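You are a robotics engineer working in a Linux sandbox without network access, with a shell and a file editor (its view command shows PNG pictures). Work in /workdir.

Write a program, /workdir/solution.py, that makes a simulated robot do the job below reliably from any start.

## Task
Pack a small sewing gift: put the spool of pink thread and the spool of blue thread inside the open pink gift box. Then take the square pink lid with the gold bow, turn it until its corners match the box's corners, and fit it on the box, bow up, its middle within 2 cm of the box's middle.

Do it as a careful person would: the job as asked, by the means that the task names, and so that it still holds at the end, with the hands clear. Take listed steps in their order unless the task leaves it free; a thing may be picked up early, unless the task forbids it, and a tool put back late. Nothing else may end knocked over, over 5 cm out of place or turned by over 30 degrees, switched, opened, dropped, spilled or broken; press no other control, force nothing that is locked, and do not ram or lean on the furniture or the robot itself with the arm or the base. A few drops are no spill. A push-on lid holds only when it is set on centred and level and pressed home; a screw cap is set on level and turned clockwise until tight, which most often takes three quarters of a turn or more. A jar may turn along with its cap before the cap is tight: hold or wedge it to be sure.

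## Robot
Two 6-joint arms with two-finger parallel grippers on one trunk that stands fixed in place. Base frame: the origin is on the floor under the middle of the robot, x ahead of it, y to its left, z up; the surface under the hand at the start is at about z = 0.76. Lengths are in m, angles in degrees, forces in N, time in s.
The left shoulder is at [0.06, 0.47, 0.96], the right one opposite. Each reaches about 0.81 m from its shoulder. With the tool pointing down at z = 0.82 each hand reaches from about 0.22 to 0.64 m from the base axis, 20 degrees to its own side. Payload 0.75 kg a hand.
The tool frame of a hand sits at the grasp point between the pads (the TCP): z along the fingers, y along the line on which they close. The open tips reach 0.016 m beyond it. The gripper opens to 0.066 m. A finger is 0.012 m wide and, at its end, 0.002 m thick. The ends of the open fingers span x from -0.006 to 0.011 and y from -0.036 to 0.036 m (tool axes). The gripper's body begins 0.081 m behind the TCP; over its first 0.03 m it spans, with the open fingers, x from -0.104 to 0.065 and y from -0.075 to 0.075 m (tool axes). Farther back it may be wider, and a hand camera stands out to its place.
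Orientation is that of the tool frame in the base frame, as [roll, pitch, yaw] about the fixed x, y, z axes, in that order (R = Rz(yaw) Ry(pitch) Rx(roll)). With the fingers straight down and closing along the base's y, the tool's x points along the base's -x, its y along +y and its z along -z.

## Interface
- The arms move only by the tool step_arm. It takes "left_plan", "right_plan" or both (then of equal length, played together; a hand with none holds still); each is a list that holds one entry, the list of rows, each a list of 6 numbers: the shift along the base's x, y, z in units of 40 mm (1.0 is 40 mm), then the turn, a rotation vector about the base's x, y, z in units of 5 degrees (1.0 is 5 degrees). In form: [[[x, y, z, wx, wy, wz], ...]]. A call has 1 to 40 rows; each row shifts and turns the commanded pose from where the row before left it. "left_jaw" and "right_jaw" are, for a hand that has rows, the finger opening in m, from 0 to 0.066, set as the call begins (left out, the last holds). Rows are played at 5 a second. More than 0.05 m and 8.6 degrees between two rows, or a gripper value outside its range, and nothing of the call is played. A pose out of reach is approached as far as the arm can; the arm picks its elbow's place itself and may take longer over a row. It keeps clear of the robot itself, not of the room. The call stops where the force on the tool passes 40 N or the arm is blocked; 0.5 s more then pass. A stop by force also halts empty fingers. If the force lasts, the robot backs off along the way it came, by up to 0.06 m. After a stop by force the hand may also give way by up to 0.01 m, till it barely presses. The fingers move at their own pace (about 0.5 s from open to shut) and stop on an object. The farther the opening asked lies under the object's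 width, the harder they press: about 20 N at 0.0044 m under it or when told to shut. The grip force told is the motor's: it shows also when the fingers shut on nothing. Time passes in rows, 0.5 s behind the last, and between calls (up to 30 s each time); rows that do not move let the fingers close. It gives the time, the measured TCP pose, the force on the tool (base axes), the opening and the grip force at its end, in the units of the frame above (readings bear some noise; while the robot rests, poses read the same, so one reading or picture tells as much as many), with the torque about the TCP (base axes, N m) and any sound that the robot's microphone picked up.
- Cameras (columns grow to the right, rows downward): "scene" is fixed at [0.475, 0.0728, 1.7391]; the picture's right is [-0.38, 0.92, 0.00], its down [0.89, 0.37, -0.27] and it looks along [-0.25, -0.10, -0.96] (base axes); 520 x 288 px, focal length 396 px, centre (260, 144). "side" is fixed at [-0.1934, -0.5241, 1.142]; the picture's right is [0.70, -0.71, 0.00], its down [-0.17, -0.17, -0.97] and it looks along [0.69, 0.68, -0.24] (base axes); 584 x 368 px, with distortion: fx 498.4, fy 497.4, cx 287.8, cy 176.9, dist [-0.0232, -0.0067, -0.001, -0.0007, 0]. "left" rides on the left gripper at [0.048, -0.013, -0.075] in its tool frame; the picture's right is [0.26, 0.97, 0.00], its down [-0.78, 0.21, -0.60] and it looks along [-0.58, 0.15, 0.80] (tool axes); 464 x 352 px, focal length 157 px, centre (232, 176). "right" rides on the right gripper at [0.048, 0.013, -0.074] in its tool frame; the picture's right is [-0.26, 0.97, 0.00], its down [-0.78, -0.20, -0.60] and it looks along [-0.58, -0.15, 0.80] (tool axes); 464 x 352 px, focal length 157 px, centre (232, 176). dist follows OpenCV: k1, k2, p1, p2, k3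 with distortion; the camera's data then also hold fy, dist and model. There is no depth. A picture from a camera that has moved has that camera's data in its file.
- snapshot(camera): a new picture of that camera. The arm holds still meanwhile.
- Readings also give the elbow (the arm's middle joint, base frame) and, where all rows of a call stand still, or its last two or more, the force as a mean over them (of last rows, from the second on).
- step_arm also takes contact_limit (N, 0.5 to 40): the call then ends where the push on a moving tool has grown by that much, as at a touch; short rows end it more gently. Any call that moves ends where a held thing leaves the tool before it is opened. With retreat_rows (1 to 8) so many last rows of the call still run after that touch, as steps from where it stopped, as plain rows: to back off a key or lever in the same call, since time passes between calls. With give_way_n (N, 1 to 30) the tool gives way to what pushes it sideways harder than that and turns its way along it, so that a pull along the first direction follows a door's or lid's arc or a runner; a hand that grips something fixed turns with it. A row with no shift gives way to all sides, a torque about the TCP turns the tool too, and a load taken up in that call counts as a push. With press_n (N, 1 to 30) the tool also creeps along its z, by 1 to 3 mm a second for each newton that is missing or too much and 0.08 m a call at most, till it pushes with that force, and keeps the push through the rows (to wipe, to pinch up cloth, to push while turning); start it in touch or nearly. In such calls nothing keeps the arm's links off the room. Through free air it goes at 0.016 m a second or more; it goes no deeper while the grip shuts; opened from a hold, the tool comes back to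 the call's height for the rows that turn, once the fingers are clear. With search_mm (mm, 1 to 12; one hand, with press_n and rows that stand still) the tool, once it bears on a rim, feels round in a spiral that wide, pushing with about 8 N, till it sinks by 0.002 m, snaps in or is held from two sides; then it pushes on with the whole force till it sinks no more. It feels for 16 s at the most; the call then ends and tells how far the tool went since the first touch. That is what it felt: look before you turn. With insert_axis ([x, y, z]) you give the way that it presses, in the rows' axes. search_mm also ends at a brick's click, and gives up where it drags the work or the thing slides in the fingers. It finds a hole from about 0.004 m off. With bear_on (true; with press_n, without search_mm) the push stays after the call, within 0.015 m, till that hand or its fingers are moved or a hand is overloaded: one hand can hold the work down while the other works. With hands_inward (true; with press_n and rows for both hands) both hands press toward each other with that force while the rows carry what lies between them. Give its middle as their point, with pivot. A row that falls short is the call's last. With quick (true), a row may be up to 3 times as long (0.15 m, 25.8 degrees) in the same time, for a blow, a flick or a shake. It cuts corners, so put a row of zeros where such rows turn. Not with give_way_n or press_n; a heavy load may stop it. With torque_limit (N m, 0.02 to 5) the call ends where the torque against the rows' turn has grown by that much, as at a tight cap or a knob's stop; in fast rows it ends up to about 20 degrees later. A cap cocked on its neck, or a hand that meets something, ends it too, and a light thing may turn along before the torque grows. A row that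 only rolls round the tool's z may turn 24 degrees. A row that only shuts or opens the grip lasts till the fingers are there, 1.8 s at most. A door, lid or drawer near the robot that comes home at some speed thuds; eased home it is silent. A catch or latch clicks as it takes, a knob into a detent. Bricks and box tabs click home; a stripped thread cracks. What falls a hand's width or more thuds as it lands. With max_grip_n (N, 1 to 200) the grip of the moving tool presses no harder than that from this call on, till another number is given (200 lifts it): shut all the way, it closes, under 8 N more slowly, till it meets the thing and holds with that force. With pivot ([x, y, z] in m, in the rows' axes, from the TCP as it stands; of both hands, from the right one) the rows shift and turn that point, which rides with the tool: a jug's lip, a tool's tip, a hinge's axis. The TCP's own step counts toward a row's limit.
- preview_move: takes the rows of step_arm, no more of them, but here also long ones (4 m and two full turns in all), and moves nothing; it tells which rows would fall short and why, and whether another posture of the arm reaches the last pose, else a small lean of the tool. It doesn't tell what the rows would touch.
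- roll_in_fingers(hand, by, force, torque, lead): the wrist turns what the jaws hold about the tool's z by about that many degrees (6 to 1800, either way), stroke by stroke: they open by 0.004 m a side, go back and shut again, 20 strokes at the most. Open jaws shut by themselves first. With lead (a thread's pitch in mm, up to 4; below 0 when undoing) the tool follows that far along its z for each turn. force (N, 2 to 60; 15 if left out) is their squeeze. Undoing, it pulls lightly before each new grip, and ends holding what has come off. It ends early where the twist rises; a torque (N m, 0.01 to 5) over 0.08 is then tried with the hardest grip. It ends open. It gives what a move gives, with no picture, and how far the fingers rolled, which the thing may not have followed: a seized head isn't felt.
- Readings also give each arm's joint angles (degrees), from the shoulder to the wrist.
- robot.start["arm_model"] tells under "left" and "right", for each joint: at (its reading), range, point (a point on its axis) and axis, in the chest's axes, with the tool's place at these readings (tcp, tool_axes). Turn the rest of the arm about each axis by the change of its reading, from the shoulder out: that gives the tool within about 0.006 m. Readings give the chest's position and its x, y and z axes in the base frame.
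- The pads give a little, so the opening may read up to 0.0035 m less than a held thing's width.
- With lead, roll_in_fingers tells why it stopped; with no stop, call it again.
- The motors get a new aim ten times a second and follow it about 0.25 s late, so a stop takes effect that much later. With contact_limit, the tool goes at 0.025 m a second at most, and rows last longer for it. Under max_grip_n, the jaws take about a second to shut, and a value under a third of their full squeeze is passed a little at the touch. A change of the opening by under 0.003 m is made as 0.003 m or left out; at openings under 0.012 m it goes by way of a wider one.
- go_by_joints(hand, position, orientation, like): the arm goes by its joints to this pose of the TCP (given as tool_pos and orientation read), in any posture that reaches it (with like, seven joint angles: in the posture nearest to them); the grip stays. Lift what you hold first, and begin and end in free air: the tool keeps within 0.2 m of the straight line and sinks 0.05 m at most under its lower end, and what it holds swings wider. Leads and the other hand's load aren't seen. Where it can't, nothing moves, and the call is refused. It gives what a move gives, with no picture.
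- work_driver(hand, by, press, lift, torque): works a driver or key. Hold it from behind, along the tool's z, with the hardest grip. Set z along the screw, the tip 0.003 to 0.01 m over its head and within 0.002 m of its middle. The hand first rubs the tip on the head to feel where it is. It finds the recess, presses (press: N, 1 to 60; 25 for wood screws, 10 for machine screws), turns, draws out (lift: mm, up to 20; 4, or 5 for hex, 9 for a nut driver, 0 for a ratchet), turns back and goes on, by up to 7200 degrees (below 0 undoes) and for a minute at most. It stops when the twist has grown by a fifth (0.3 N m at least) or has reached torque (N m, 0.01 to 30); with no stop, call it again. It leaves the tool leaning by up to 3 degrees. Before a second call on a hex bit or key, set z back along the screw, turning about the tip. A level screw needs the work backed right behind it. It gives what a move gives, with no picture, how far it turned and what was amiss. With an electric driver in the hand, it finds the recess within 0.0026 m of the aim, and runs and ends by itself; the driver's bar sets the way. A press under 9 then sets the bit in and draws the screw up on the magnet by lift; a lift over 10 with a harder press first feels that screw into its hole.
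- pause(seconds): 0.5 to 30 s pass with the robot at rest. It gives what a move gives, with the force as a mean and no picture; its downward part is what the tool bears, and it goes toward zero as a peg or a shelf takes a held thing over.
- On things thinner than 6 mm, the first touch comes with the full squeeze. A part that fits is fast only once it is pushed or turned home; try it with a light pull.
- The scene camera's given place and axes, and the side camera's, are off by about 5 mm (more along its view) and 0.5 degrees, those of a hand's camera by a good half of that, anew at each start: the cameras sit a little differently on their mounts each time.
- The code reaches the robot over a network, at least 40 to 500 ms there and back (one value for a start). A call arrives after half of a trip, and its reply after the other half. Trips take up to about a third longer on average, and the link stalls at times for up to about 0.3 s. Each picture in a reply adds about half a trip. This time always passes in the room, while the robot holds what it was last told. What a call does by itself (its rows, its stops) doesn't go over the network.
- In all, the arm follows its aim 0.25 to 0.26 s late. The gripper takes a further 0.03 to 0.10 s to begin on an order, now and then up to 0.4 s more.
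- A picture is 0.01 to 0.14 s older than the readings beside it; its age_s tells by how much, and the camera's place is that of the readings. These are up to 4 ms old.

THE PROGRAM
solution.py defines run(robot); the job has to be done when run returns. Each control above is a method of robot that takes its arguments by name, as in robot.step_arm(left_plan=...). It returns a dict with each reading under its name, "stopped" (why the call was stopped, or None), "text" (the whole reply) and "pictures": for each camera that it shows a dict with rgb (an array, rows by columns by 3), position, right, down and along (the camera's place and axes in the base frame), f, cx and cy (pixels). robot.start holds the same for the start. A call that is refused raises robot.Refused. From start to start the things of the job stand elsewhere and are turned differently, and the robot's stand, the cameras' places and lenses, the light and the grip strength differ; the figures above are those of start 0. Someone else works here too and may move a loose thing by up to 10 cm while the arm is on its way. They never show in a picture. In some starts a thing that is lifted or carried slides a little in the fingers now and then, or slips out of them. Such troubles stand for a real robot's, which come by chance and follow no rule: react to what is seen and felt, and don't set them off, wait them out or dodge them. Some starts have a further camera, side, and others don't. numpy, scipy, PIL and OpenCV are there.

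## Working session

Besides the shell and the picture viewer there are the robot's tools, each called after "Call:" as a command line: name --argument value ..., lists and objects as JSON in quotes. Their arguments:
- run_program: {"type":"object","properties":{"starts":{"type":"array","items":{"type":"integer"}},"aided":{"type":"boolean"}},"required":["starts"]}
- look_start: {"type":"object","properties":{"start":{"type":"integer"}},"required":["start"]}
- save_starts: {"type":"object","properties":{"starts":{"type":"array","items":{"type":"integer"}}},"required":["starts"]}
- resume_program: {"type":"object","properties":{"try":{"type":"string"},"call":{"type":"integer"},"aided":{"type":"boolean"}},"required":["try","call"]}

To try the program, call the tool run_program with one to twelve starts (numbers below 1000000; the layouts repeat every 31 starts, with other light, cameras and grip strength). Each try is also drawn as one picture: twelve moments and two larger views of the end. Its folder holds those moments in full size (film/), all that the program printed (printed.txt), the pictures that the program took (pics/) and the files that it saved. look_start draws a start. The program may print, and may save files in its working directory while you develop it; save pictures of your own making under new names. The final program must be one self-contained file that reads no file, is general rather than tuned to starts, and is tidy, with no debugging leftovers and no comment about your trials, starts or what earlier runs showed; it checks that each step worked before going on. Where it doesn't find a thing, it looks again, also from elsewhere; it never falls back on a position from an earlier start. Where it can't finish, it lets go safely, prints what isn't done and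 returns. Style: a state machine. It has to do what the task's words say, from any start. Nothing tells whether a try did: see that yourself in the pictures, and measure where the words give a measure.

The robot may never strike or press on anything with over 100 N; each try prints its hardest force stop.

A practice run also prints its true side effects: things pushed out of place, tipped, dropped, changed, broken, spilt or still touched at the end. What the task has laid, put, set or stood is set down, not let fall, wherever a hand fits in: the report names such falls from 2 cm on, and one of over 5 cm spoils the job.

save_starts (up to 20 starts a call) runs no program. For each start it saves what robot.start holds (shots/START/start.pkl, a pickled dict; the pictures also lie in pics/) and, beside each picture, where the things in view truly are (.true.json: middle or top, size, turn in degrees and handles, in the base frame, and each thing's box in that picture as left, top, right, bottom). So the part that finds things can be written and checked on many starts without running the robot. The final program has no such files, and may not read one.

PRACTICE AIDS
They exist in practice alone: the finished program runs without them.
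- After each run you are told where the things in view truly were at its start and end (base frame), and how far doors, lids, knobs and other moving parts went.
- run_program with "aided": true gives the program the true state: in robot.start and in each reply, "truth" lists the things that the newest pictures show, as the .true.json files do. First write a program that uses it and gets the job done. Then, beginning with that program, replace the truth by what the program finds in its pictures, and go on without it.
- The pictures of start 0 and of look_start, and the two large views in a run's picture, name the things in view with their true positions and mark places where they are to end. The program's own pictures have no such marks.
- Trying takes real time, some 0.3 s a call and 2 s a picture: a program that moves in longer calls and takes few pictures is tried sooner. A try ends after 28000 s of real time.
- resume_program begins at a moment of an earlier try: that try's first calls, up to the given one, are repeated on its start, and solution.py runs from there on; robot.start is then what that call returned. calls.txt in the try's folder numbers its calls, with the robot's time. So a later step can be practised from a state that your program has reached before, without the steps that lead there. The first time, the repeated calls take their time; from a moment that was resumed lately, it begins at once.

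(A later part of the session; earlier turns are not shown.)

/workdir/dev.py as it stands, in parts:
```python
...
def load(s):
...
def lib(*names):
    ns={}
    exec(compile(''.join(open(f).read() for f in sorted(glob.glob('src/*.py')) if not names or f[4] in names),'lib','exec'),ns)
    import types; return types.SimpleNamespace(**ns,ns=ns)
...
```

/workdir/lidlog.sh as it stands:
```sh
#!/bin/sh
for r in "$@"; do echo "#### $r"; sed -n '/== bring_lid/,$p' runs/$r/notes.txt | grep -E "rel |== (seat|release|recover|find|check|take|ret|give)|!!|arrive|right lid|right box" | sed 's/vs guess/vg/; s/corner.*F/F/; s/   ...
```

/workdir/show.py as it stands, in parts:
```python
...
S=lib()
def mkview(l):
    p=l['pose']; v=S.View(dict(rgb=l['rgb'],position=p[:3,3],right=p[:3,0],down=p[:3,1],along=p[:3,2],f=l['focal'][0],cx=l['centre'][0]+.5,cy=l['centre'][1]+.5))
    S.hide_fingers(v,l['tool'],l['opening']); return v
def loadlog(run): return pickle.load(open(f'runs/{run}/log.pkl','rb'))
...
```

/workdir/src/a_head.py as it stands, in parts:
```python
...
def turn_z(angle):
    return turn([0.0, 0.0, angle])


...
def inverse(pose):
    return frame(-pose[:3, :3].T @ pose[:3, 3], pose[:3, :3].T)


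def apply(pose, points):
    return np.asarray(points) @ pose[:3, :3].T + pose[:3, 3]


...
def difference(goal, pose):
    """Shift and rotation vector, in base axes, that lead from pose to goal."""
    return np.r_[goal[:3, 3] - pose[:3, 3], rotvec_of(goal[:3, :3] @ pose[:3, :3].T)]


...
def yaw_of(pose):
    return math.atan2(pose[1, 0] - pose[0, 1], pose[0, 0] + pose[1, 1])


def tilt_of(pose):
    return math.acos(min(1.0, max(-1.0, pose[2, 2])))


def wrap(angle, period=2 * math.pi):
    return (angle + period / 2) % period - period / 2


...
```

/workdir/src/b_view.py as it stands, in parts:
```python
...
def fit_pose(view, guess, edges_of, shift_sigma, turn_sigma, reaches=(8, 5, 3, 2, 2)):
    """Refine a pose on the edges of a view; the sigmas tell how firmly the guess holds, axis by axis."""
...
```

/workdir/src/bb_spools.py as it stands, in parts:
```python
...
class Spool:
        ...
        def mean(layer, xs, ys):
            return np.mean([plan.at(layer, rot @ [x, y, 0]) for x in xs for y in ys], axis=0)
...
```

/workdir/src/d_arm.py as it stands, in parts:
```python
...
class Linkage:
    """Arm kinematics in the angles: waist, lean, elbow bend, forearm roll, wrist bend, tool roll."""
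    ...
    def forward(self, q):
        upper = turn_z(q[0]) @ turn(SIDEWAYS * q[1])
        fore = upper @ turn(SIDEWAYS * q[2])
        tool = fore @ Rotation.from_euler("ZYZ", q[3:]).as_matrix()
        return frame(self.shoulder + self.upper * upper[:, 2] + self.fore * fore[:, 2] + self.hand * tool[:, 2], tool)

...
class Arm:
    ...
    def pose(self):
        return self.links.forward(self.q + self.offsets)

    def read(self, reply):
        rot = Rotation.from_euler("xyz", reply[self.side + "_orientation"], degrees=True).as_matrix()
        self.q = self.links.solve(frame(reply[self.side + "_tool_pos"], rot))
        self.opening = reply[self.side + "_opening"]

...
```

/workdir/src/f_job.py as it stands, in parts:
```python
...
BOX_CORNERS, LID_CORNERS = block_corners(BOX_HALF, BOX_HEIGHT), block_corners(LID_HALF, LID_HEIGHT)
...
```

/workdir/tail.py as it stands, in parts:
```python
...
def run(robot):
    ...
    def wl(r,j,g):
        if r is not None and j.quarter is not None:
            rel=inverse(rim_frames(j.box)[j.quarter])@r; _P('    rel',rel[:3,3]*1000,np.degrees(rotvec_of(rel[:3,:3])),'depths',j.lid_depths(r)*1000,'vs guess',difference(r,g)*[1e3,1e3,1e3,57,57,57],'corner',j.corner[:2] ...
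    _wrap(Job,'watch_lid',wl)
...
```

View /workdir/v/t.png

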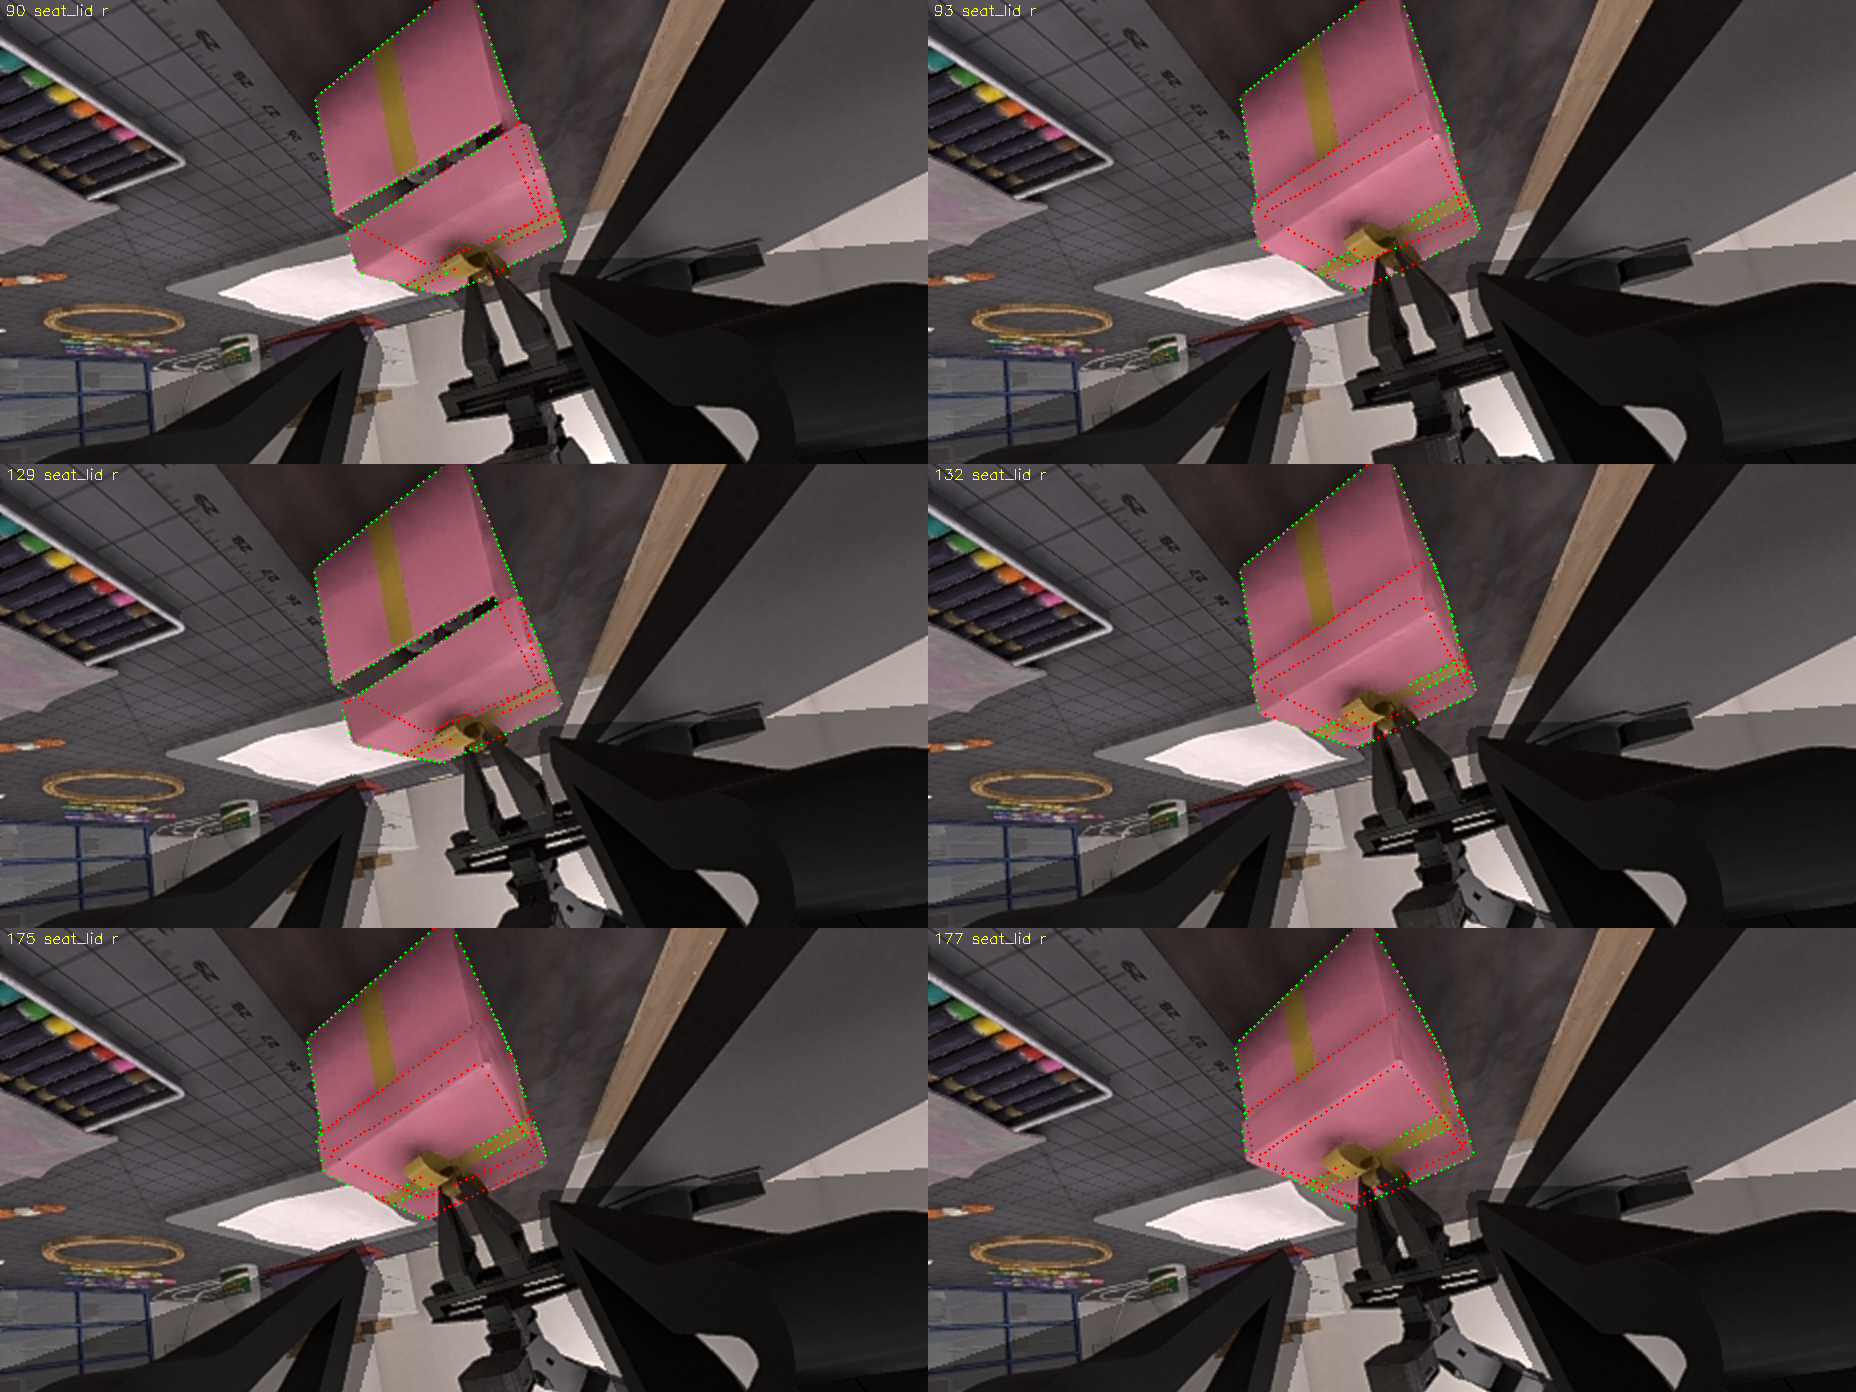

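```bash
cd /workdir && cat > t8.py <<'E'
"""observer fits vs truth"""
from show import *
import re,glob,os
def cases(runs):
    for run in runs:
        txt=open(f'runs/{run}/notes.txt').read()
        tr={int(m[0]):m[1] for m in re.findall(r'pic (\d+) right (.*)',txt)}
        for l in loadlog(run):
            if l['side']!='right' or l['state'] not in('seat_lid','bring_lid','check_lid') or len(l['fits'])<2: continue
            t=tr[l['n']]; a=re.search(r'lid\[(\d+), (-?\d+), (\d+)\]y(-?\d+)t(\d+)',t); b=re.search(r'box\[(\d+), (-?\d+), (\d+)\]y(-?\d+)t(\d+)',t)
            if not(a and b): continue
            a=np.array(list(map(float,a.groups()))); b=np.array(list(map(float,b.groups())))
            yield run,l,a,b
def err(lid,box,a,b):
    c=S.apply(S.inverse(box)@lid,[0,0,.026])*1000-[0,0,48.5]
    dy=S.yaw_of(box)+S.wrap(np.radians(b[3])-S.yaw_of(box),np.pi/2)-S.yaw_of(box)
    c=S.turn_z(S.yaw_of(box)+dy)@c
    rel=S.inverse(box)@lid
    return np.r_[c-(a[:3]-b[:3]),np.degrees(S.wrap(S.yaw_of(rel)-np.radians(a[3]-b[3]),np.pi/2)),np.degrees(S.tilt_of(rel))-a[4]]
if __name__=='__main__':
    runs=[os.path.basename(r) for p in sys.argv[1:] for r in sorted(glob.glob('runs/'+p+'*'))]
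    V={'old':(0.01,4),'A':((.002,.002,.01),(4,4,.7)),'B':((.001,.001,.01),(4,4,.3)),'C':((.0005,.0005,.005),(2,2,.15))}
    res={}
    for run,l,a,b in cases(runs):
        v=mkview(l); lf,bf=l['fits'][0],l['fits'][1]; box=v.pose@bf[1]; g=v.pose@lf[4]
        kind='over' if a[2]>885 else 'sunk' if a[2]>864 else 'home'
        out=f"{run} {l['n']} {kind} z{a[2]:.0f}"
        for k,(ss,ts) in V.items():
            f=S.fit_pose(v,g,S.lid_edges,ss,ts,(10,6,4,3,2,2)); e=err(f.pose,box,a,b); res.setdefault((kind,k),[]).append(e)
            d=(S.BOX_HEIGHT-S.apply(S.inverse(box)@f.pose,S.LID_CORNERS[::2])[:,2])*1000
            out+=f' | {k} {f.support:.2f} {np.round(e,1)} d{d.min():.0f}'
        if kind=='sunk': print(out)
    for k,e in sorted(res.items()): e=np.array(e); print(k,len(e),'mean',e.mean(0),'sd',e.std(0),'max',np.abs(e).max(0))
E
python3 t8.py 009 010 | sed 's/  */ /g'
```

```text
009_start0 33 sunk z873 | old 0.60 [ 0.3 0.9 1.9 0.2 -0.4] d-3 | A 0.61 [ 0.3 0.8 2. 0.2 -0.4] d-3 | B 0.61 [ 0.4 0.3 2.2 0.1 -0.5] d-3 | C 0.25 [ 0.4 -0.3 -3.5 -0.3 -5.4] d10
009_start0 47 sunk z869 | old 0.61 [0.9 2.2 0.7 0.1 0.4] d5 | A 0.61 [0.9 2. 0.8 0.1 0.4] d5 | B 0.62 [1. 1.6 0.9 0.1 0.3] d5 | C 0.60 [1. 0.9 1. 0.1 0.2] d5
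009_start0 71 sunk z872 | old 0.57 [ 1.1 -1.5 -1.5 -2.8 -0.4] d6 | A 0.57 [ 1.1 -1.4 -1.5 -2.8 -0.4] d6 | B 0.57 [ 1. -1.4 -1.5 -2.8 -0.3] d6 | C 0.57 [ 0.9 -1.4 -1.5 -2.7 -0.3] d6
009_start0 96 sunk z870 | old 0.58 [-0.4 0. -1. 0.4 0.5] d7 | A 0.59 [-0.3 0. -1. 0.4 0.5] d7 | B 0.58 [-0.3 -0.3 -0.9 0.5 0.5] d7 | C 0.58 [-0.3 -0.5 -0.8 0.5 0.6] d7
009_start0 112 sunk z869 | old 0.60 [ 0.7 1.4 1. -0. -0.4] d5 | A 0.61 [ 0.7 1.2 1.1 -0.1 -0.4] d5 | B 0.60 [ 0.8 0.8 1.3 -0.2 -0.5] d5 | C 0.59 [ 0.7 -0.2 1.5 -0.2 -0.6] d5
009_start1 34 sunk z870 | old 0.54 [-0.6 0. 1. -0.6 0.3] d5 | A 0.54 [-0.5 0.3 0.8 -0.7 0.3] d5 | B 0.55 [-0.5 0.7 0.6 -0.7 0.2] d6 | C 0.55 [-0.7 1.2 0.3 -0.6 0.1] d6
009_start1 52 sunk z868 | old 0.52 [-0.3 0.9 -0.7 -1.2 -0.1] d8 | A 0.53 [-0.4 0.4 -0.4 -1. 0.1] d8 | B 0.52 [-0.7 -0.5 0. -0.7 0.4] d7 | C 0.51 [-0.9 -0.5 -0. -0.5 0.4] d7
009_start1 69 sunk z868 | old 0.53 [ 0.1 1.4 0.1 -0.9 -0.4] d9 | A 0.50 [-0.4 -0.7 1.1 -0.3 0.3] d7 | B 0.50 [-0.4 -0.7 1.1 -0.2 0.3] d7 | C 0.50 [-0.5 -0.6 1.1 -0.2 0.3] d7
009_start1 87 sunk z867 | old 0.57 [ 0. 1.1 -0.8 -0.7 -1. ] d11 | A 0.53 [-0.5 -0.8 0.2 -0.2 -0.4] d9 | B 0.53 [-0.5 -1. 0.4 -0.1 -0.4] d9 | C 0.53 [-0.6 -1. 0.4 0. -0.3] d9
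009_start16 33 sunk z877 | old 0.51 [-1.3 -0.9 2.1 -1.8 0.2] d1 | A 0.52 [-1.3 -1.8 2.6 -1.6 0.3] d-0 | B 0.50 [-1.2 -2.6 3.1 -1.3 0.5] d-1 | C 0.41 [ 0.7 -2.7 3.4 -1.1 1.3] d-2
009_start16 47 sunk z871 | old 0.55 [ 0.2 0.4 1.1 -1.7 0. ] d5 | A 0.55 [ 0.1 -0.2 1.5 -1.4 0.1] d5 | B 0.55 [ 0.1 -0.3 1.6 -1.2 0.2] d5 | C 0.53 [-0. -0.4 1.6 -1.1 0.2] d5
009_start16 64 sunk z870 | old 0.55 [ 0.4 1.1 0.1 -0.6 -0.1] d8 | A 0.56 [ 0.4 0.5 0.5 -0.4 0. ] d7 | B 0.56 [ 0.3 0.2 0.7 -0.2 0.1] d7 | C 0.54 [ 0.2 0.1 0.8 -0.1 0.1] d7
009_start16 81 sunk z870 | old 0.54 [ 0.1 1.4 0.2 -0.4 -0.1] d8 | A 0.54 [-0.1 0.5 0.7 0. 0. ] d7 | B 0.50 [-0.1 0.3 0.8 0.2 0.1] d7 | C 0.51 [-0.1 0.2 0.9 0.2 0.1] d7
009_start16 98 sunk z870 | old 0.54 [ 0.5 0.1 0.3 -0.5 -0.1] d7 | A 0.55 [ 0.5 -0.1 0.5 -0.3 0. ] d7 | B 0.55 [ 0.4 -0.4 0.7 -0.1 0.1] d7 | C 0.54 [ 0.4 -0.4 0.7 0. 0.2] d7
009_start9 30 sunk z870 | old 0.48 [ 0.1 1.8 -0.2 -1.3 -0.6] d7 | A 0.48 [-0. 1.7 -0.1 -1.2 -0.5] d7 | B 0.50 [-0.1 1.5 -0. -1. -0.4] d6 | C 0.52 [-0.2 1.5 -0. -0.9 -0.3] d6
009_start9 47 sunk z867 | old 0.49 [-0. 1.3 0.1 -1.5 -1.1] d10 | A 0.49 [-0. 1.1 0.2 -1.5 -1. ] d10 | B 0.49 [-0.1 0.6 0.5 -1.3 -0.8] d10 | C 0.49 [-0.2 0.4 0.5 -1.2 -0.8] d9
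009_start9 63 sunk z870 | old 0.48 [-0.8 1.4 0.9 -1.5 -0.5] d7 | A 0.48 [-0.8 1.4 0.9 -1.4 -0.5] d7 | B 0.48 [-0.9 1.4 0.9 -1.4 -0.6] d7 | C 0.48 [-1. 1.4 0.9 -1.3 -0.5] d7
009_start9 80 sunk z869 | old 0.50 [-0.5 1.9 -0.6 -0.4 -0.9] d9 | A 0.46 [-0.9 -0.1 0.5 0.2 -0.2] d6 | B 0.46 [-0.9 -0.1 0.5 0.3 -0.2] d7 | C 0.47 [-0.9 -0. 0.5 0.3 -0.3] d7
010_start10 83 sunk z870 | old 0.54 [-1.1 -2.2 0.1 0.1 0.1] d5 | A 0.57 [-1.2 -1.9 -0.1 0. 0.1] d6 | B 0.58 [-1.2 -1.5 -0.3 -0. 0.1] d6 | C 0.56 [-1.2 -1.2 -0.5 -0. 0.1] d6
010_start4 93 sunk z876 | old 0.59 [-1.6 -2.1 0.7 -1.2 0.5] d-1 | A 0.60 [-0.3 -0.1 -0.1 0.3 -0.3] d1 | B 0.58 [-0.3 -1.4 0.6 0.3 -0.4] d1 | C 0.54 [-0.5 -2.4 1. 0.4 -0.5] d1
010_start4 106 sunk z876 | old 0.62 [-1. -0.4 -0.3 -1. 0.4] d1 | A 0.64 [-1. -0.7 -0.2 -0.8 0.3] d1 | B 0.55 [ 0.3 -1. 0.1 -0. -0.2] d1 | C 0.55 [ 0.7 -1.8 0.6 -0. -0.3] d1
010_start4 119 sunk z875 | old 0.63 [-1.2 0.1 0.7 -1.1 0.5] d1 | A 0.60 [-0.3 1. 0.3 -0.2 0.1] d1 | B 0.55 [ 0.3 -0.7 1.2 -0. -0.2] d1 | C 0.55 [ 0.6 -1.6 1.7 0. -0.5] d1
010_start4 132 sunk z871 | old 0.57 [-2.5 -2.3 0.2 -3. 1.2] d2 | A 0.53 [-0.2 1.7 -1.4 -0.3 0.1] d6 | B 0.53 [-0. 2.1 -1.6 -0.3 0.1] d6 | C 0.54 [ 0.3 2.4 -1.7 -0.3 0. ] d6
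010_start4 146 sunk z871 | old 0.55 [-3.9 -4.1 0.7 -3.6 1.7] d1 | A 0.53 [-1.1 1.2 -1.5 -0.2 0.4] d6 | B 0.53 [-1. 1.3 -1.5 -0.1 0.3] d6 | C 0.53 [-0.9 1.3 -1.5 -0.1 0.3] d6
010_start4 162 sunk z870 | old 0.54 [-3.6 -5.2 1.2 -3.7 1.9] d1 | A 0.52 [-0.4 0.7 -1.2 -0. 0.3] d6 | B 0.52 [-0.3 0.7 -1.2 0. 0.3] d6 | C 0.52 [-0.2 0.7 -1.2 0. 0.2] d6
010_start4 175 sunk z871 | old 0.50 [-4.1 -5.2 1.1 -4.8 1.1] d0 | A 0.52 [-0.8 -1.1 -0.4 -1.1 -0.4] d4 | B 0.50 [-0.4 -3.8 0.8 -1.3 -0.7] d3 | C 0.44 [-0. -4.4 1.6 -1.2 -1.2] d4
010_start4 194 sunk z870 | old 0.49 [ 0.1 0.4 -0.3 0.3 0.5] d8 | A 0.48 [-0. 0.2 -0.3 0.1 0.6] d8 | B 0.48 [-0.2 0. -0.2 -0.2 0.7] d7 | C 0.49 [-0.2 -0. -0.2 -0.2 0.7] d7
010_start5 120 sunk z871 | old 0.57 [-0.3 -0.4 -0.1 -0.6 -0. ] d3 | A 0.56 [-0.4 -0.5 -0.1 -0.6 0. ] d3 | B 0.55 [-0.5 -0.6 -0.1 -0.5 0. ] d3 | C 0.56 [-0.6 -0.6 -0.2 -0.4 0. ] d3
010_start5 132 sunk z873 | old 0.60 [-0.3 -4.4 -1.2 4.4 0.1] d-3 | A 0.22 [-0.7 -9.7 -8.6 -1.1 -6.5] d14 | B 0.22 [ -2.7 -12.3 -11.9 -1.8 -2.7] d12 | C 0.13 [-2.8 -7.2 -2.2 -1.8 -3.2] d2
010_start5 145 sunk z870 | old 0.60 [ 0.7 1.4 -0.7 -0.3 0.1] d10 | A 0.60 [ 0.7 1.4 -0.7 -0.2 0.1] d10 | B 0.60 [ 0.6 1.2 -0.6 -0.1 0.1] d9 | C 0.59 [ 0.7 0.8 -0.5 -0. 0.1] d9
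010_start7 133 sunk z872 | old 0.60 [-0.8 1.4 -1.2 1.2 0.4] d4 | A 0.60 [-0.8 1.4 -1.1 1.1 0.3] d4 | B 0.59 [-0.7 1.1 -1.1 1. 0.3] d4 | C 0.60 [-0.6 0.8 -1. 0.9 0.2] d4
('home', 'A') 29 mean [-0.26 0.25 0. -0.23 0.1 ] sd [0.81 1.32 0.92 0.81 0.48] max [3.8 3.4 2.46 3.69 0.76]
('home', 'B') 29 mean [-0.19 0.29 -0.02 -0.26 0.09] sd [0.69 1.5 1.03 0.79 0.49] max [2.92 5.16 2.47 3.54 0.97]
('home', 'C') 29 mean [-0.15 0.32 -0.02 -0.29 0.09] sd [0.68 1.5 1.04 0.8 0.49] max [2.76 5.05 2.49 3.63 1.08]
('home', 'old') 29 mean [-0.43 -0.22 0.24 -0.14 0.14] sd [1.08 1.62 0.95 1.06 0.55] max [5.32 5.32 2.47 5.14 1.29]
('over', 'A') 93 mean [-1.79 -0.52 -0.16 -0.27 0.37] sd [5.25 3.82 1.86 0.65 0.68] max [26.22 14.79 5.33 2.1 2.55]
('over', 'B') 93 mean [-2.01 -0.58 -0.21 -0.28 0.43] sd [5.48 4.02 1.86 0.67 0.83] max [26.47 14.84 4.9 2.23 5.1 ]
('over', 'C') 93 mean [-2.04 -0.52 -0.22 -0.29 0.4 ] sd [5.49 4.17 1.94 0.67 0.71] max [26.53 14.83 5.05 2.21 2.66]
('over', 'old') 93 mean [-0.46 0.61 -0.67 -0.2 0.28] sd [3.1 2.03 1.13 0.58 0.53] max [28.4 10.98 3.64 1.75 2.4 ]
('sunk', 'A') 31 mean [-0.25 -0.05 -0.15 -0.48 -0.22] sd [0.61 2.03 1.82 0.77 1.2 ] max [1.3 9.66 8.6 2.84 6.51]
('sunk', 'B') 31 mean [-0.27 -0.48 -0.1 -0.42 -0.1 ] sd [0.74 2.51 2.4 0.76 0.6 ] max [ 2.7 12.35 11.9 2.79 2.69]
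('sunk', 'C') 31 mean [-0.19 -0.5 0.12 -0.38 -0.29] sd [0.76 1.84 1.36 0.73 1.18] max [2.76 7.2 3.52 2.73 5.37]
('sunk', 'old') 31 mean [-0.63 -0.26 0.19 -0.93 0.12] sd [1.31 2.1 0.88 1.64 0.69] max [4.13 5.22 2.1 4.81 1.92]
```

```bash
cd /workdir && sed -n '/== watch_box/,$p' runs/010_start5/notes.txt | sed 's/vs guess/vg/; s/corner.*F/F/; s/  */ /g' | cut -c1-170 | head -75; python3 show.py 010_start5 2 2 116 120 127 130 132 136
```

```text
== watch_box left call 109 t218.9
 pic 111 right lid[295, 269, 931]y139t1 box[362, 63, 808]y71t0
 fit box 0.99 n123 (347.6 63.9 755.4 y71.0 t1.9)
 fit box 0.99 n123 (347.6 63.9 755.4 y71.1 t1.9)
 anchor (356.5 64.5 759.5 y71.1 t0.7) off [ 0.8 -0.1 -0.5 0.8 -1.5 -2.1] mount [-0.5 -0.4 2.1]
== bring_lid left call 111 t224.1
 pic 113 left lid[357, 72, 902]y162t6 box[362, 63, 808]y71t0
 fit lid 0.97 n105 (351.6 73.6 875.8 y160.8 t5.8)
 pic 114 right lid[357, 72, 902]y162t6 box[362, 63, 808]y71t0
 fit lid 0.93 n89 (353.5 72.2 874.6 y162.0 t5.8)
 fit box 1.00 n79 (356.1 64.8 759.4 y71.3 t0.7)
 rel [ 6.3 -5.8 18.2] [4.4 4.3 0.6] depths [-18.1 -28.6 -7.7 -18.3] vg [ 1.9 -1.4 -1.1 -0.1 0.2 1.2] F [-8.3, 11.3, -2.2]
== seat_lid left call 114 t228.6
 arrive 115 (351.7 77.9 912.7 h-13 l6.0) miss [ 1. 0. 0.6 -0.1 -0. 0.1] bend 71 F [3.0, -5.0, 4.3] 0.0171
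 pic 116 right lid[358, 72, 890]y161t7 box[362, 63, 808]y71t0
 fit lid 0.85 n84 (355.1 71.2 864.2 y161.6 t6.0)
 fit box 1.02 n65 (356.1 65.0 759.3 y71.4 t0.7)
 rel [ 4.1 -5.2 7.9] [4.2 4.8 0.1] depths [ -8.6 -18.8 3. -7.2] vg [ 0.1 -0.4 1.2 0.8 -0.1 0.1] F [3.0, -5.0, 4.3]
 arrive 118 (355.2 71.9 910.2 h-14 l6.7) miss [-0.1 -0.3 -1.5 -0.2 -0.1 0.1] bend 70 F [-1.4, 1.0, 2.7] 0.0171
 pic 120 right lid[363, 64, 871]y161t5 box[363, 62, 808]y71t0
 fit lid 0.61 n65 (359.0 63.6 844.7 y161.2 t4.7)
 fit box 1.00 n33 (357.1 64.2 759.3 y71.8 t0.7)
 rel [ -0.9 0.2 -11.5] [ 3.2 4. -0.5] depths [10.5 2.9 20.2 12.5] vg [ 0.5 -0.1 0.1 -0.5 -1.1 -0.2] F [-7.6, 11.3, -1.7]
 pic 122 left lid[362, 64, 912]y161t5 box[363, 62, 808]y71t0
 fit lid 0.93 n101 (356.7 66.2 885.6 y160.0 t4.9)
== bring_lid left call 122 t238.7
 pic 124 left lid[360, 71, 910]y163t6 box[363, 62, 808]y71t0
 fit lid 0.95 n103 (355.0 72.1 883.9 y162.1 t6.3)
 pic 125 right lid[360, 71, 910]y163t6 box[363, 62, 808]y71t0
 fit lid 0.85 n81 (357.4 71.7 882.3 y162.8 t6.2)
 fit box 0.99 n80 (357.1 64.6 759.3 y71.4 t0.7)
 rel [ 3.4 -6.5 26. ] [4.5 4.8 1.5] depths [-26.1 -37.2 -14.7 -25.8] vg [ 2.4 -0.3 -1.6 0.2 -0.1 0.8] F [2.8, -4.0, 5.4]
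 arrive 126 (352.8 76.8 927.0 h-13 l6.0) miss [ 1.1 -0. 3.9 0. -0.1 0.2] bend 68 F [13.5, -15.1, 0.3] 0.0171
 pic 127 right lid[359, 71, 908]y162t7 box[363, 62, 808]y71t0
 fit lid 0.92 n88 (356.1 70.9 880.3 y161.8 t6.7)
 fit box 0.99 n79 (357.1 64.5 759.3 y71.5 t0.7)
 rel [ 4.4 -5.3 23.9] [4.9 5. 0.3] depths [-23.9 -35.9 -12. -23.9] vg [-0.2 -0.6 0.1 -0. 0.1 0.2] F [13.5, -15.1, 0.3]
== seat_lid left call 127 t243.5
 arrive 128 (352.7 77.4 912.9 h-13 l6.0) miss [-1.1 -0.4 0.3 -0.1 0.3 -0.3] bend 70 F [1.7, -1.2, 5.5] 0.0171
 pic 129 right lid[357, 71, 890]y161t6 box[363, 62, 808]y71t0
 fit lid 0.79 n79 (352.8 68.1 864.0 y161.8 t7.2)
 fit box 0.98 n65 (357.0 64.6 759.3 y71.5 t0.7)
 rel [ 6.4 -1.7 7.6] [6. 4.3 0.3] depths [ -5.5 -20.1 4.8 -9.8] vg [-0.8 -2.8 1.4 -0.7 0.7 0.6] F [1.7, -1.2, 5.5]
 arrive 130 (356.5 72.3 910.5 h-13 l5.4) miss [-0.9 -0.8 -1.4 -0.2 -0.2 -0.2] bend 68 F [-9.9, 15.2, -1.2] 0.0151
 pic 132 right lid[364, 60, 873]y167t9 box[368, 58, 808]y76t0
 fit lid 0.64 n70 (363.3 62.3 846.0 y167.3 t8.5)
 fit box 0.36 n12 (362.9 66.1 759.3 y71.8 t0.7)
 pic 134 left lid[365, 62, 908]y167t9 box[369, 60, 808]y76t0
 fit lid 0.92 n106 (362.9 64.3 881.9 y166.4 t9.0)
== bring_lid left call 134 t252.3
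 pic 136 left lid[360, 76, 901]y73t3 box[369, 60, 808]y76t0
 fit lid 0.89 n111 (353.5 77.6 874.8 y72.5 t2.7)
 pic 137 right lid[360, 76, 901]y73t3 box[369, 60, 808]y76t0
 fit lid 0.67 n72 (357.0 79.3 873.2 y74.4 t2.3)
 fit box 0.97 n78 (362.8 62.4 759.3 y77.0 t0.7)
 rel [14.7 10.8 16.8] [-1.8 1.8 -2.6] depths [-21.1 -16.7 -16.8 -12.4] vg [ 3.5 1.7 -1.7 0.4 0.1 1.8] F [11.2, -14.9, -0.9]
 arrive 139 (352.3 71.5 943.6 h-105 l4.6) miss [-0.5 0.1 0.5 -0.2 0.1 0. ] bend 63 F [10.4, -14.2, -2.4] 0.0148
 pic 140 right lid[361, 66, 904]y76t7 box[369, 60, 808]y76t0
 fit lid 0.68 n75 (358.9 68.2 876.6 y76.6 t6.9)
 fit box 0.97 n78 (362.6 62.5 759.3 y77.1 t0.7)
 rel [ 4.4 6.2 20.2] [-5. 5.1 -0.5] depths [-32.4 -20.2 -20.1 -7.9] vg [-0.6 -0.7 -0.2 0. -0.1 -0.4] F [10.4, -14.2, -2.4]
== seat_lid left call 140 t261.9
 arrive 141 (352.6 72.2 929.8 h-104 l4.5) miss [-1.1 -0.1 -0.9 0.2 0.2 -0.3] bend 65 F [1.8, -2.4, 5.3] 0.0148
 pic 142 right lid[361, 67, 889]y76t7 box[369, 60, 808]y76t0
 fit lid 0.68 n75 (357.4 68.9 861.8 y77.3 t6.2)
 fit box 1.02 n60 (362.6 62.4 759.3 y77.0 t0.7)
 rel [4.8 7.6 5.5] [-4.3 4.8 0.2] depths [-16.5 -6.1 -4.9 5.5] vg [-0.8 -0.4 0.4 0.1 0.3 0.3] F [1.8, -2.4, 5.3]
 arrive 143 (357.4 65.8 928.3 h-105 l4.9) miss [-0.2 -0.5 -0.7 -0.2 -0. 0.1] bend 63 F [-11.2, 16.2, -2.1] 0.0148
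 pic 145 right lid[369, 61, 870]y76t2 box[369, 60, 808]y76t0
 fit lid 0.60 n71 (364.9 63.5 843.1 y77.0 t1.9)
 fit box 1.00 n33 (362.8 61.7 759.3 y77.2 t0.7)
 rel [ 1.9 -0.8 -13.2] [-1.5 1.5 -0.2] depths [ 9.5 13.2 13.2 16.8] vg [-0.8 1. 0.5 1.6 1.1 -0.3] F [-11.1, 17.2, -4.1]
 pic 147 right lid[369, 58, 857]y76t0 box[369, 59, 808]y76t0
 fit lid 0.63 n77 (363.6 59.1 830.7 y76.7 t0.8)
 fit box 1.00 n25 (363.1 60.9 759.3 y77.3 t0.7)
```

View /workdir/v/t.png

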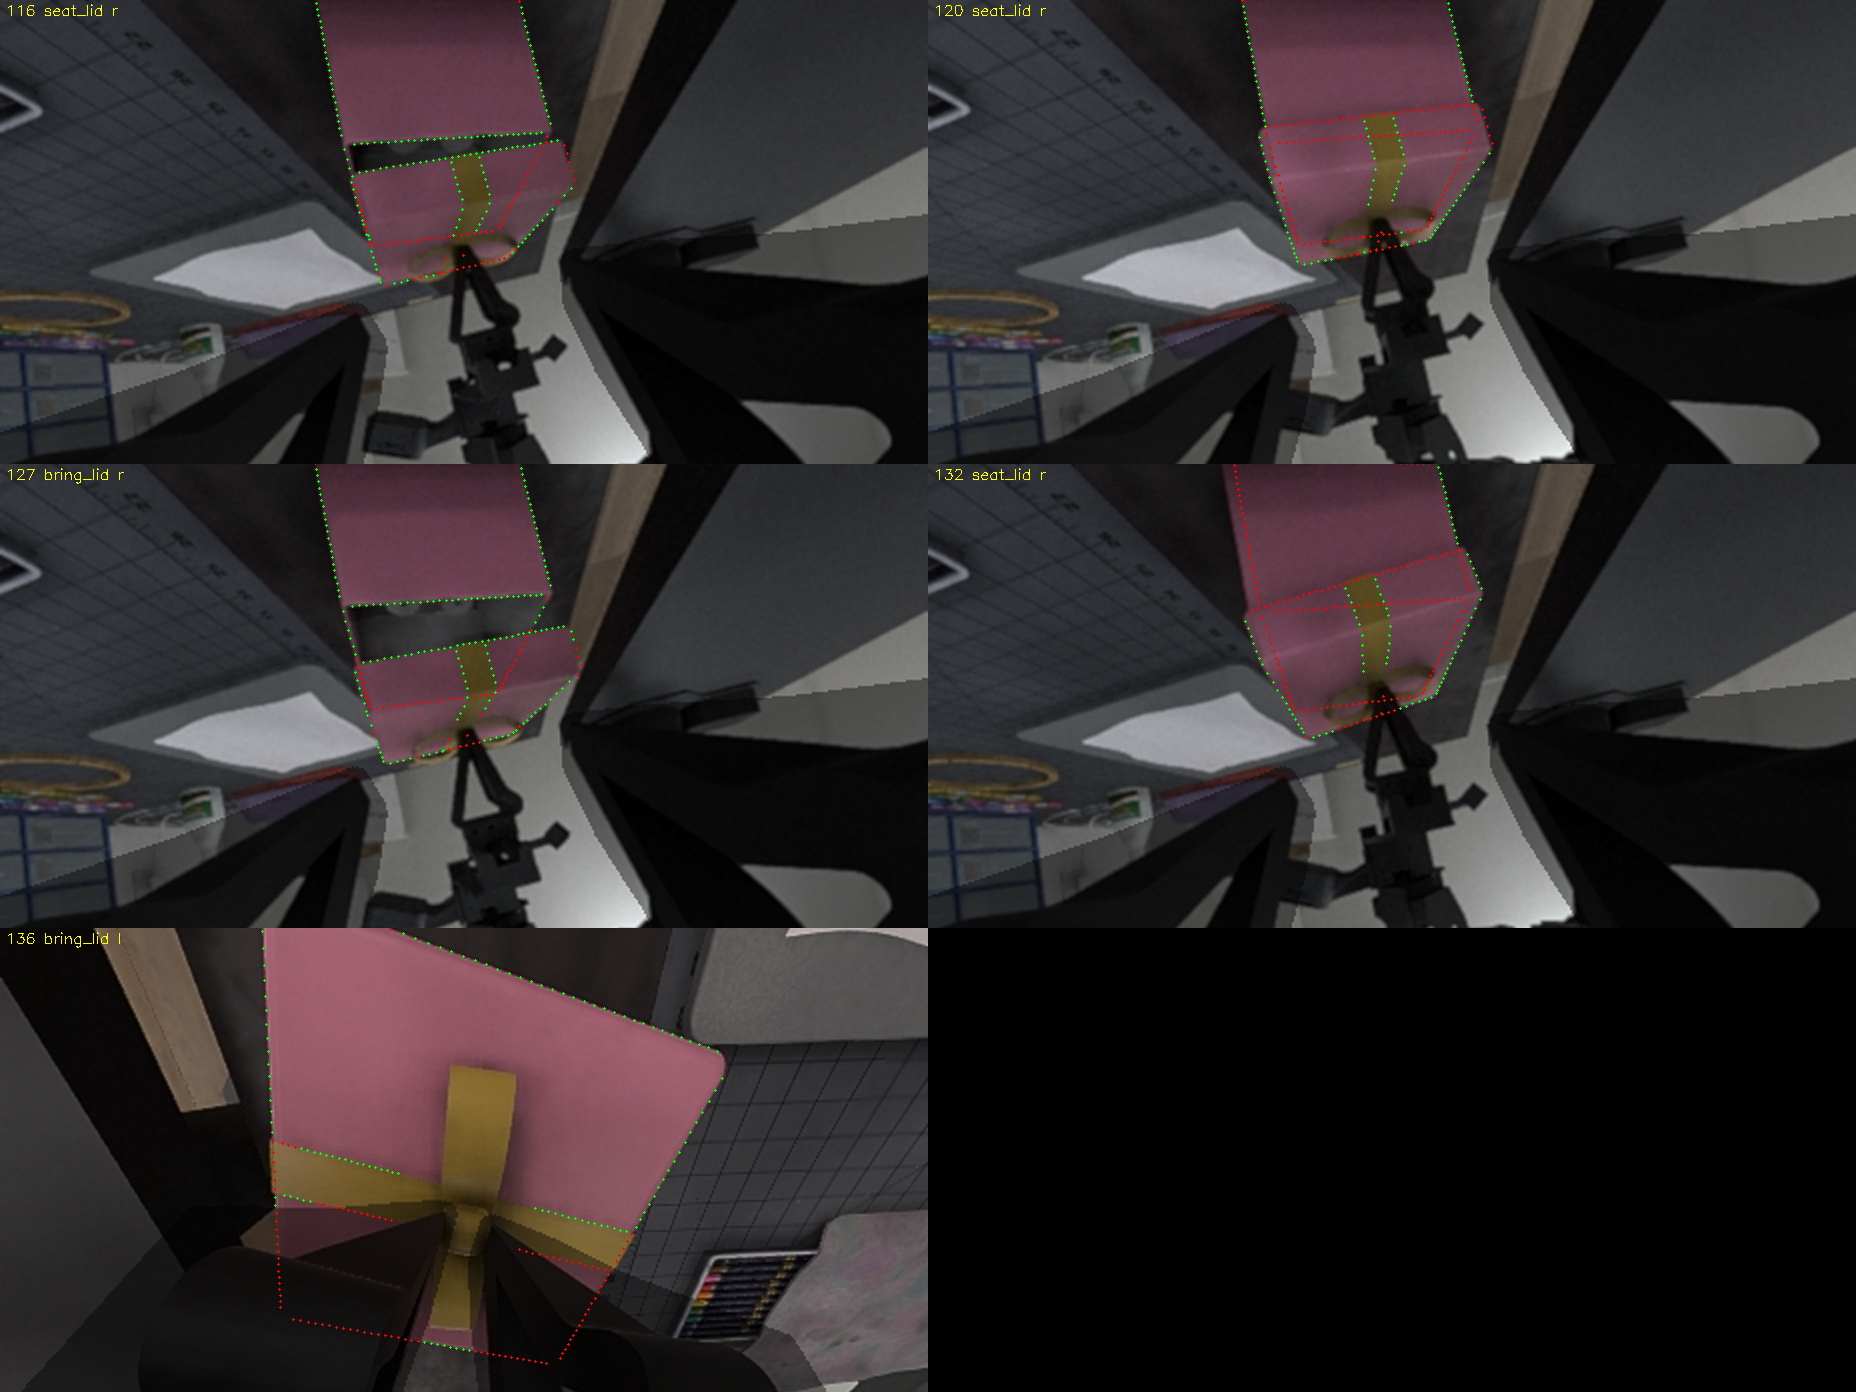

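```bash
cd /workdir && cat > t9.py <<'E'
from dev import *
import sys,os
S=lib()
d,_=load(0); L={s:S.Linkage(d,s) for s in('left','right')}
rows=[]
for run in [r for p in sys.argv[1:] for r in sorted(glob.glob('runs/'+p+'*'))]:
    J=pickle.load(open(run+'/joints.pkl','rb'))
    for j in J:
        if j['aim'] is None: continue
        l=L[j['side']]; q=j['q']; e=np.degrees(j['cmd']-q); eb=np.degrees(j['cmd']-q-j['slack']*j['band'])
        miss=S.difference(l.forward(q),l.forward(j['aim']))
        out=l.upper*np.sin(q[1])+l.fore*np.sin(q[1]+q[2])
        rows.append((run,j,eb,out,miss))
        if np.linalg.norm(miss[:3])>.011: print(run[5:],j['n'],j['side'][0],j['state'],'rows',j['rows'],'miss',(miss[:3]*1000).round(0),'q-aim',np.degrees(q-j['aim']).round(1),'slack',j['slack'].round(1)[:3],'bias',eb.round(1),f'out {out:.2f}')
pickle.dump(rows,open('v/rows.pkl','wb'))
print(len(rows))
E
python3 t9.py 010 | sed 's/  */ /g' | head -70
```

```text
010_start10 4 r inspect_box rows 19 miss [ -1. -2. -11.] q-aim [ 0. 0.8 0.8 0.1 -0.4 0. ] slack [ 1. 1. -1.] bias [ 0.4 -0.7 -0.2 -0.7 -0.2 0.6] out 0.43
010_start10 66 l bring_lid rows 15 miss [ -4. -2. -12.] q-aim [-0.5 1.2 0.2 0.1 -0.4 -0.8] slack [-1. 1. -1.] bias [-0.4 -0.8 0.2 1.3 -0.9 -0.8] out 0.49
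010_start4 4 r inspect_box rows 19 miss [ -1. 1. -18.] q-aim [ 0. 1.5 0.4 0.4 -0.3 0.3] slack [ 1. 1. -1.] bias [ 0.4 -1.2 0.4 -1.1 -0.9 0.3] out 0.55
010_start4 48 l approach_spool rows 19 miss [-11. -5. -15.] q-aim [-1.4 0.7 1.5 0.2 -0.9 -0.9] slack [-1. 1. -1.] bias [-0.4 -0.6 -0.6 1.1 -0. -0.7] out 0.51
010_start4 82 r watch_box rows 19 miss [ -6. 3. -12.] q-aim [ 0.7 1.5 -0.2 -0.9 0.9 1.4] slack [ 1. 1. -1.] bias [ 0.2 -1.2 0.8 0. -1.8 -0.6] out 0.39
010_start4 178 l seat_lid rows 6 miss [ 3. 5. -14.] q-aim [ 0.5 1.2 0.3 0.3 -0. -0.7] slack [ 1. -1. -1.] bias [-0.6 -1.3 0.2 2. -1.6 -2.1] out 0.47
010_start5 4 r inspect_box rows 23 miss [ -3. 5. -15.] q-aim [ 0.5 1.6 -0. 0.1 -0.6 0.2] slack [ 1. 1. -1.] bias [ 0.4 -1.7 0.7 -1.2 -0.6 0.8] out 0.55
010_start5 32 l approach_spool rows 19 miss [-8. -4. -7.] q-aim [-1. 0. 1.4 -0.3 -1.2 -0.5] slack [-1. 1. -1.] bias [-0.3 -0.4 -0.8 1.1 0.2 -0.8] out 0.44
010_start5 77 l approach_spool rows 23 miss [ -9. 2. -15.] q-aim [-0.8 0.4 2. 0. -1.4 -0.8] slack [-1. 1. -1.] bias [-0.1 -0.2 -1.9 0.8 0.8 -0.3] out 0.50
010_start5 110 r watch_box rows 19 miss [-13. 0. -13.] q-aim [ 1.1 0.5 1.2 -1. 0.7 1.7] slack [ 1. 1. -1.] bias [ 0.4 -0.4 -0.1 -0.2 -1.9 0.2] out 0.37
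010_start5 112 l bring_lid rows 15 miss [ -2. 2. -12.] q-aim [-0.2 0.5 1.5 0.2 -1.3 -0.1] slack [-1. 1. 1.] bias [ 0.3 -0.4 -1.6 0.2 0.8 0.1] out 0.47
010_start7 4 r inspect_box rows 23 miss [-13. 7. -18.] q-aim [ 1.4 1. 1.4 0.1 -0.9 1.2] slack [ 1. 1. -1.] bias [ 0.3 -0.9 -0.1 -1.2 -0.7 0.5] out 0.55
010_start7 6 r find_spool rows 15 miss [ 0. -0. 12.] q-aim [-0.5 -1.6 -0.6 1.1 1. -1.9] slack [-1. -1. 1.] bias [ 0.9 0.9 0.1 -2.3 -1.6 2.5] out 0.26
010_start7 20 r hand_over rows 11 miss [ 3. 3. 13.] q-aim [-0.3 -0.5 -1.9 0.2 1.7 -0.6] slack [ 1. -1. 1.] bias [ 0.8 0.4 -0.5 -1.5 -0.5 1.4] out 0.39
010_start7 28 r approach_spool rows 15 miss [ 3. -7. 9.] q-aim [-1.6 0.3 -1.9 -0. 0.9 -1.6] slack [-1. 1. -1.] bias [ 2.1 -0.1 1. -1.1 -1.1 2.2] out 0.21
010_start7 29 l approach_spool rows 19 miss [ -8. -4. -15.] q-aim [-1. 0.8 1.5 -0. -1.4 -0.8] slack [-1. 1. -1.] bias [-0.5 -0.3 -0.8 1.1 0. -0.9] out 0.47
010_start7 53 r find_spool rows 15 miss [-11. 2. -3.] q-aim [ 1.2 -0.7 1.4 0.8 -0.6 0.2] slack [ 1. 1. -1.] bias [ 0.8 0.5 -0.4 -1.9 -0.5 2.1] out 0.32
010_start7 75 l approach_spool rows 23 miss [ -6. 2. -14.] q-aim [-0.6 0.3 2. -0. -1.3 -0.5] slack [-1. 1. -1.] bias [-0.2 -0.5 -1. 0.8 0.4 -0.3] out 0.50
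010_start7 122 r watch_box rows 19 miss [-11. 1. -11.] q-aim [ 0.9 0.6 0.6 -1.3 0.9 2.2] slack [ 1. 1. -1.] bias [ 0.5 -0.5 0.2 0.2 -2.1 -0.8] out 0.38
393
```

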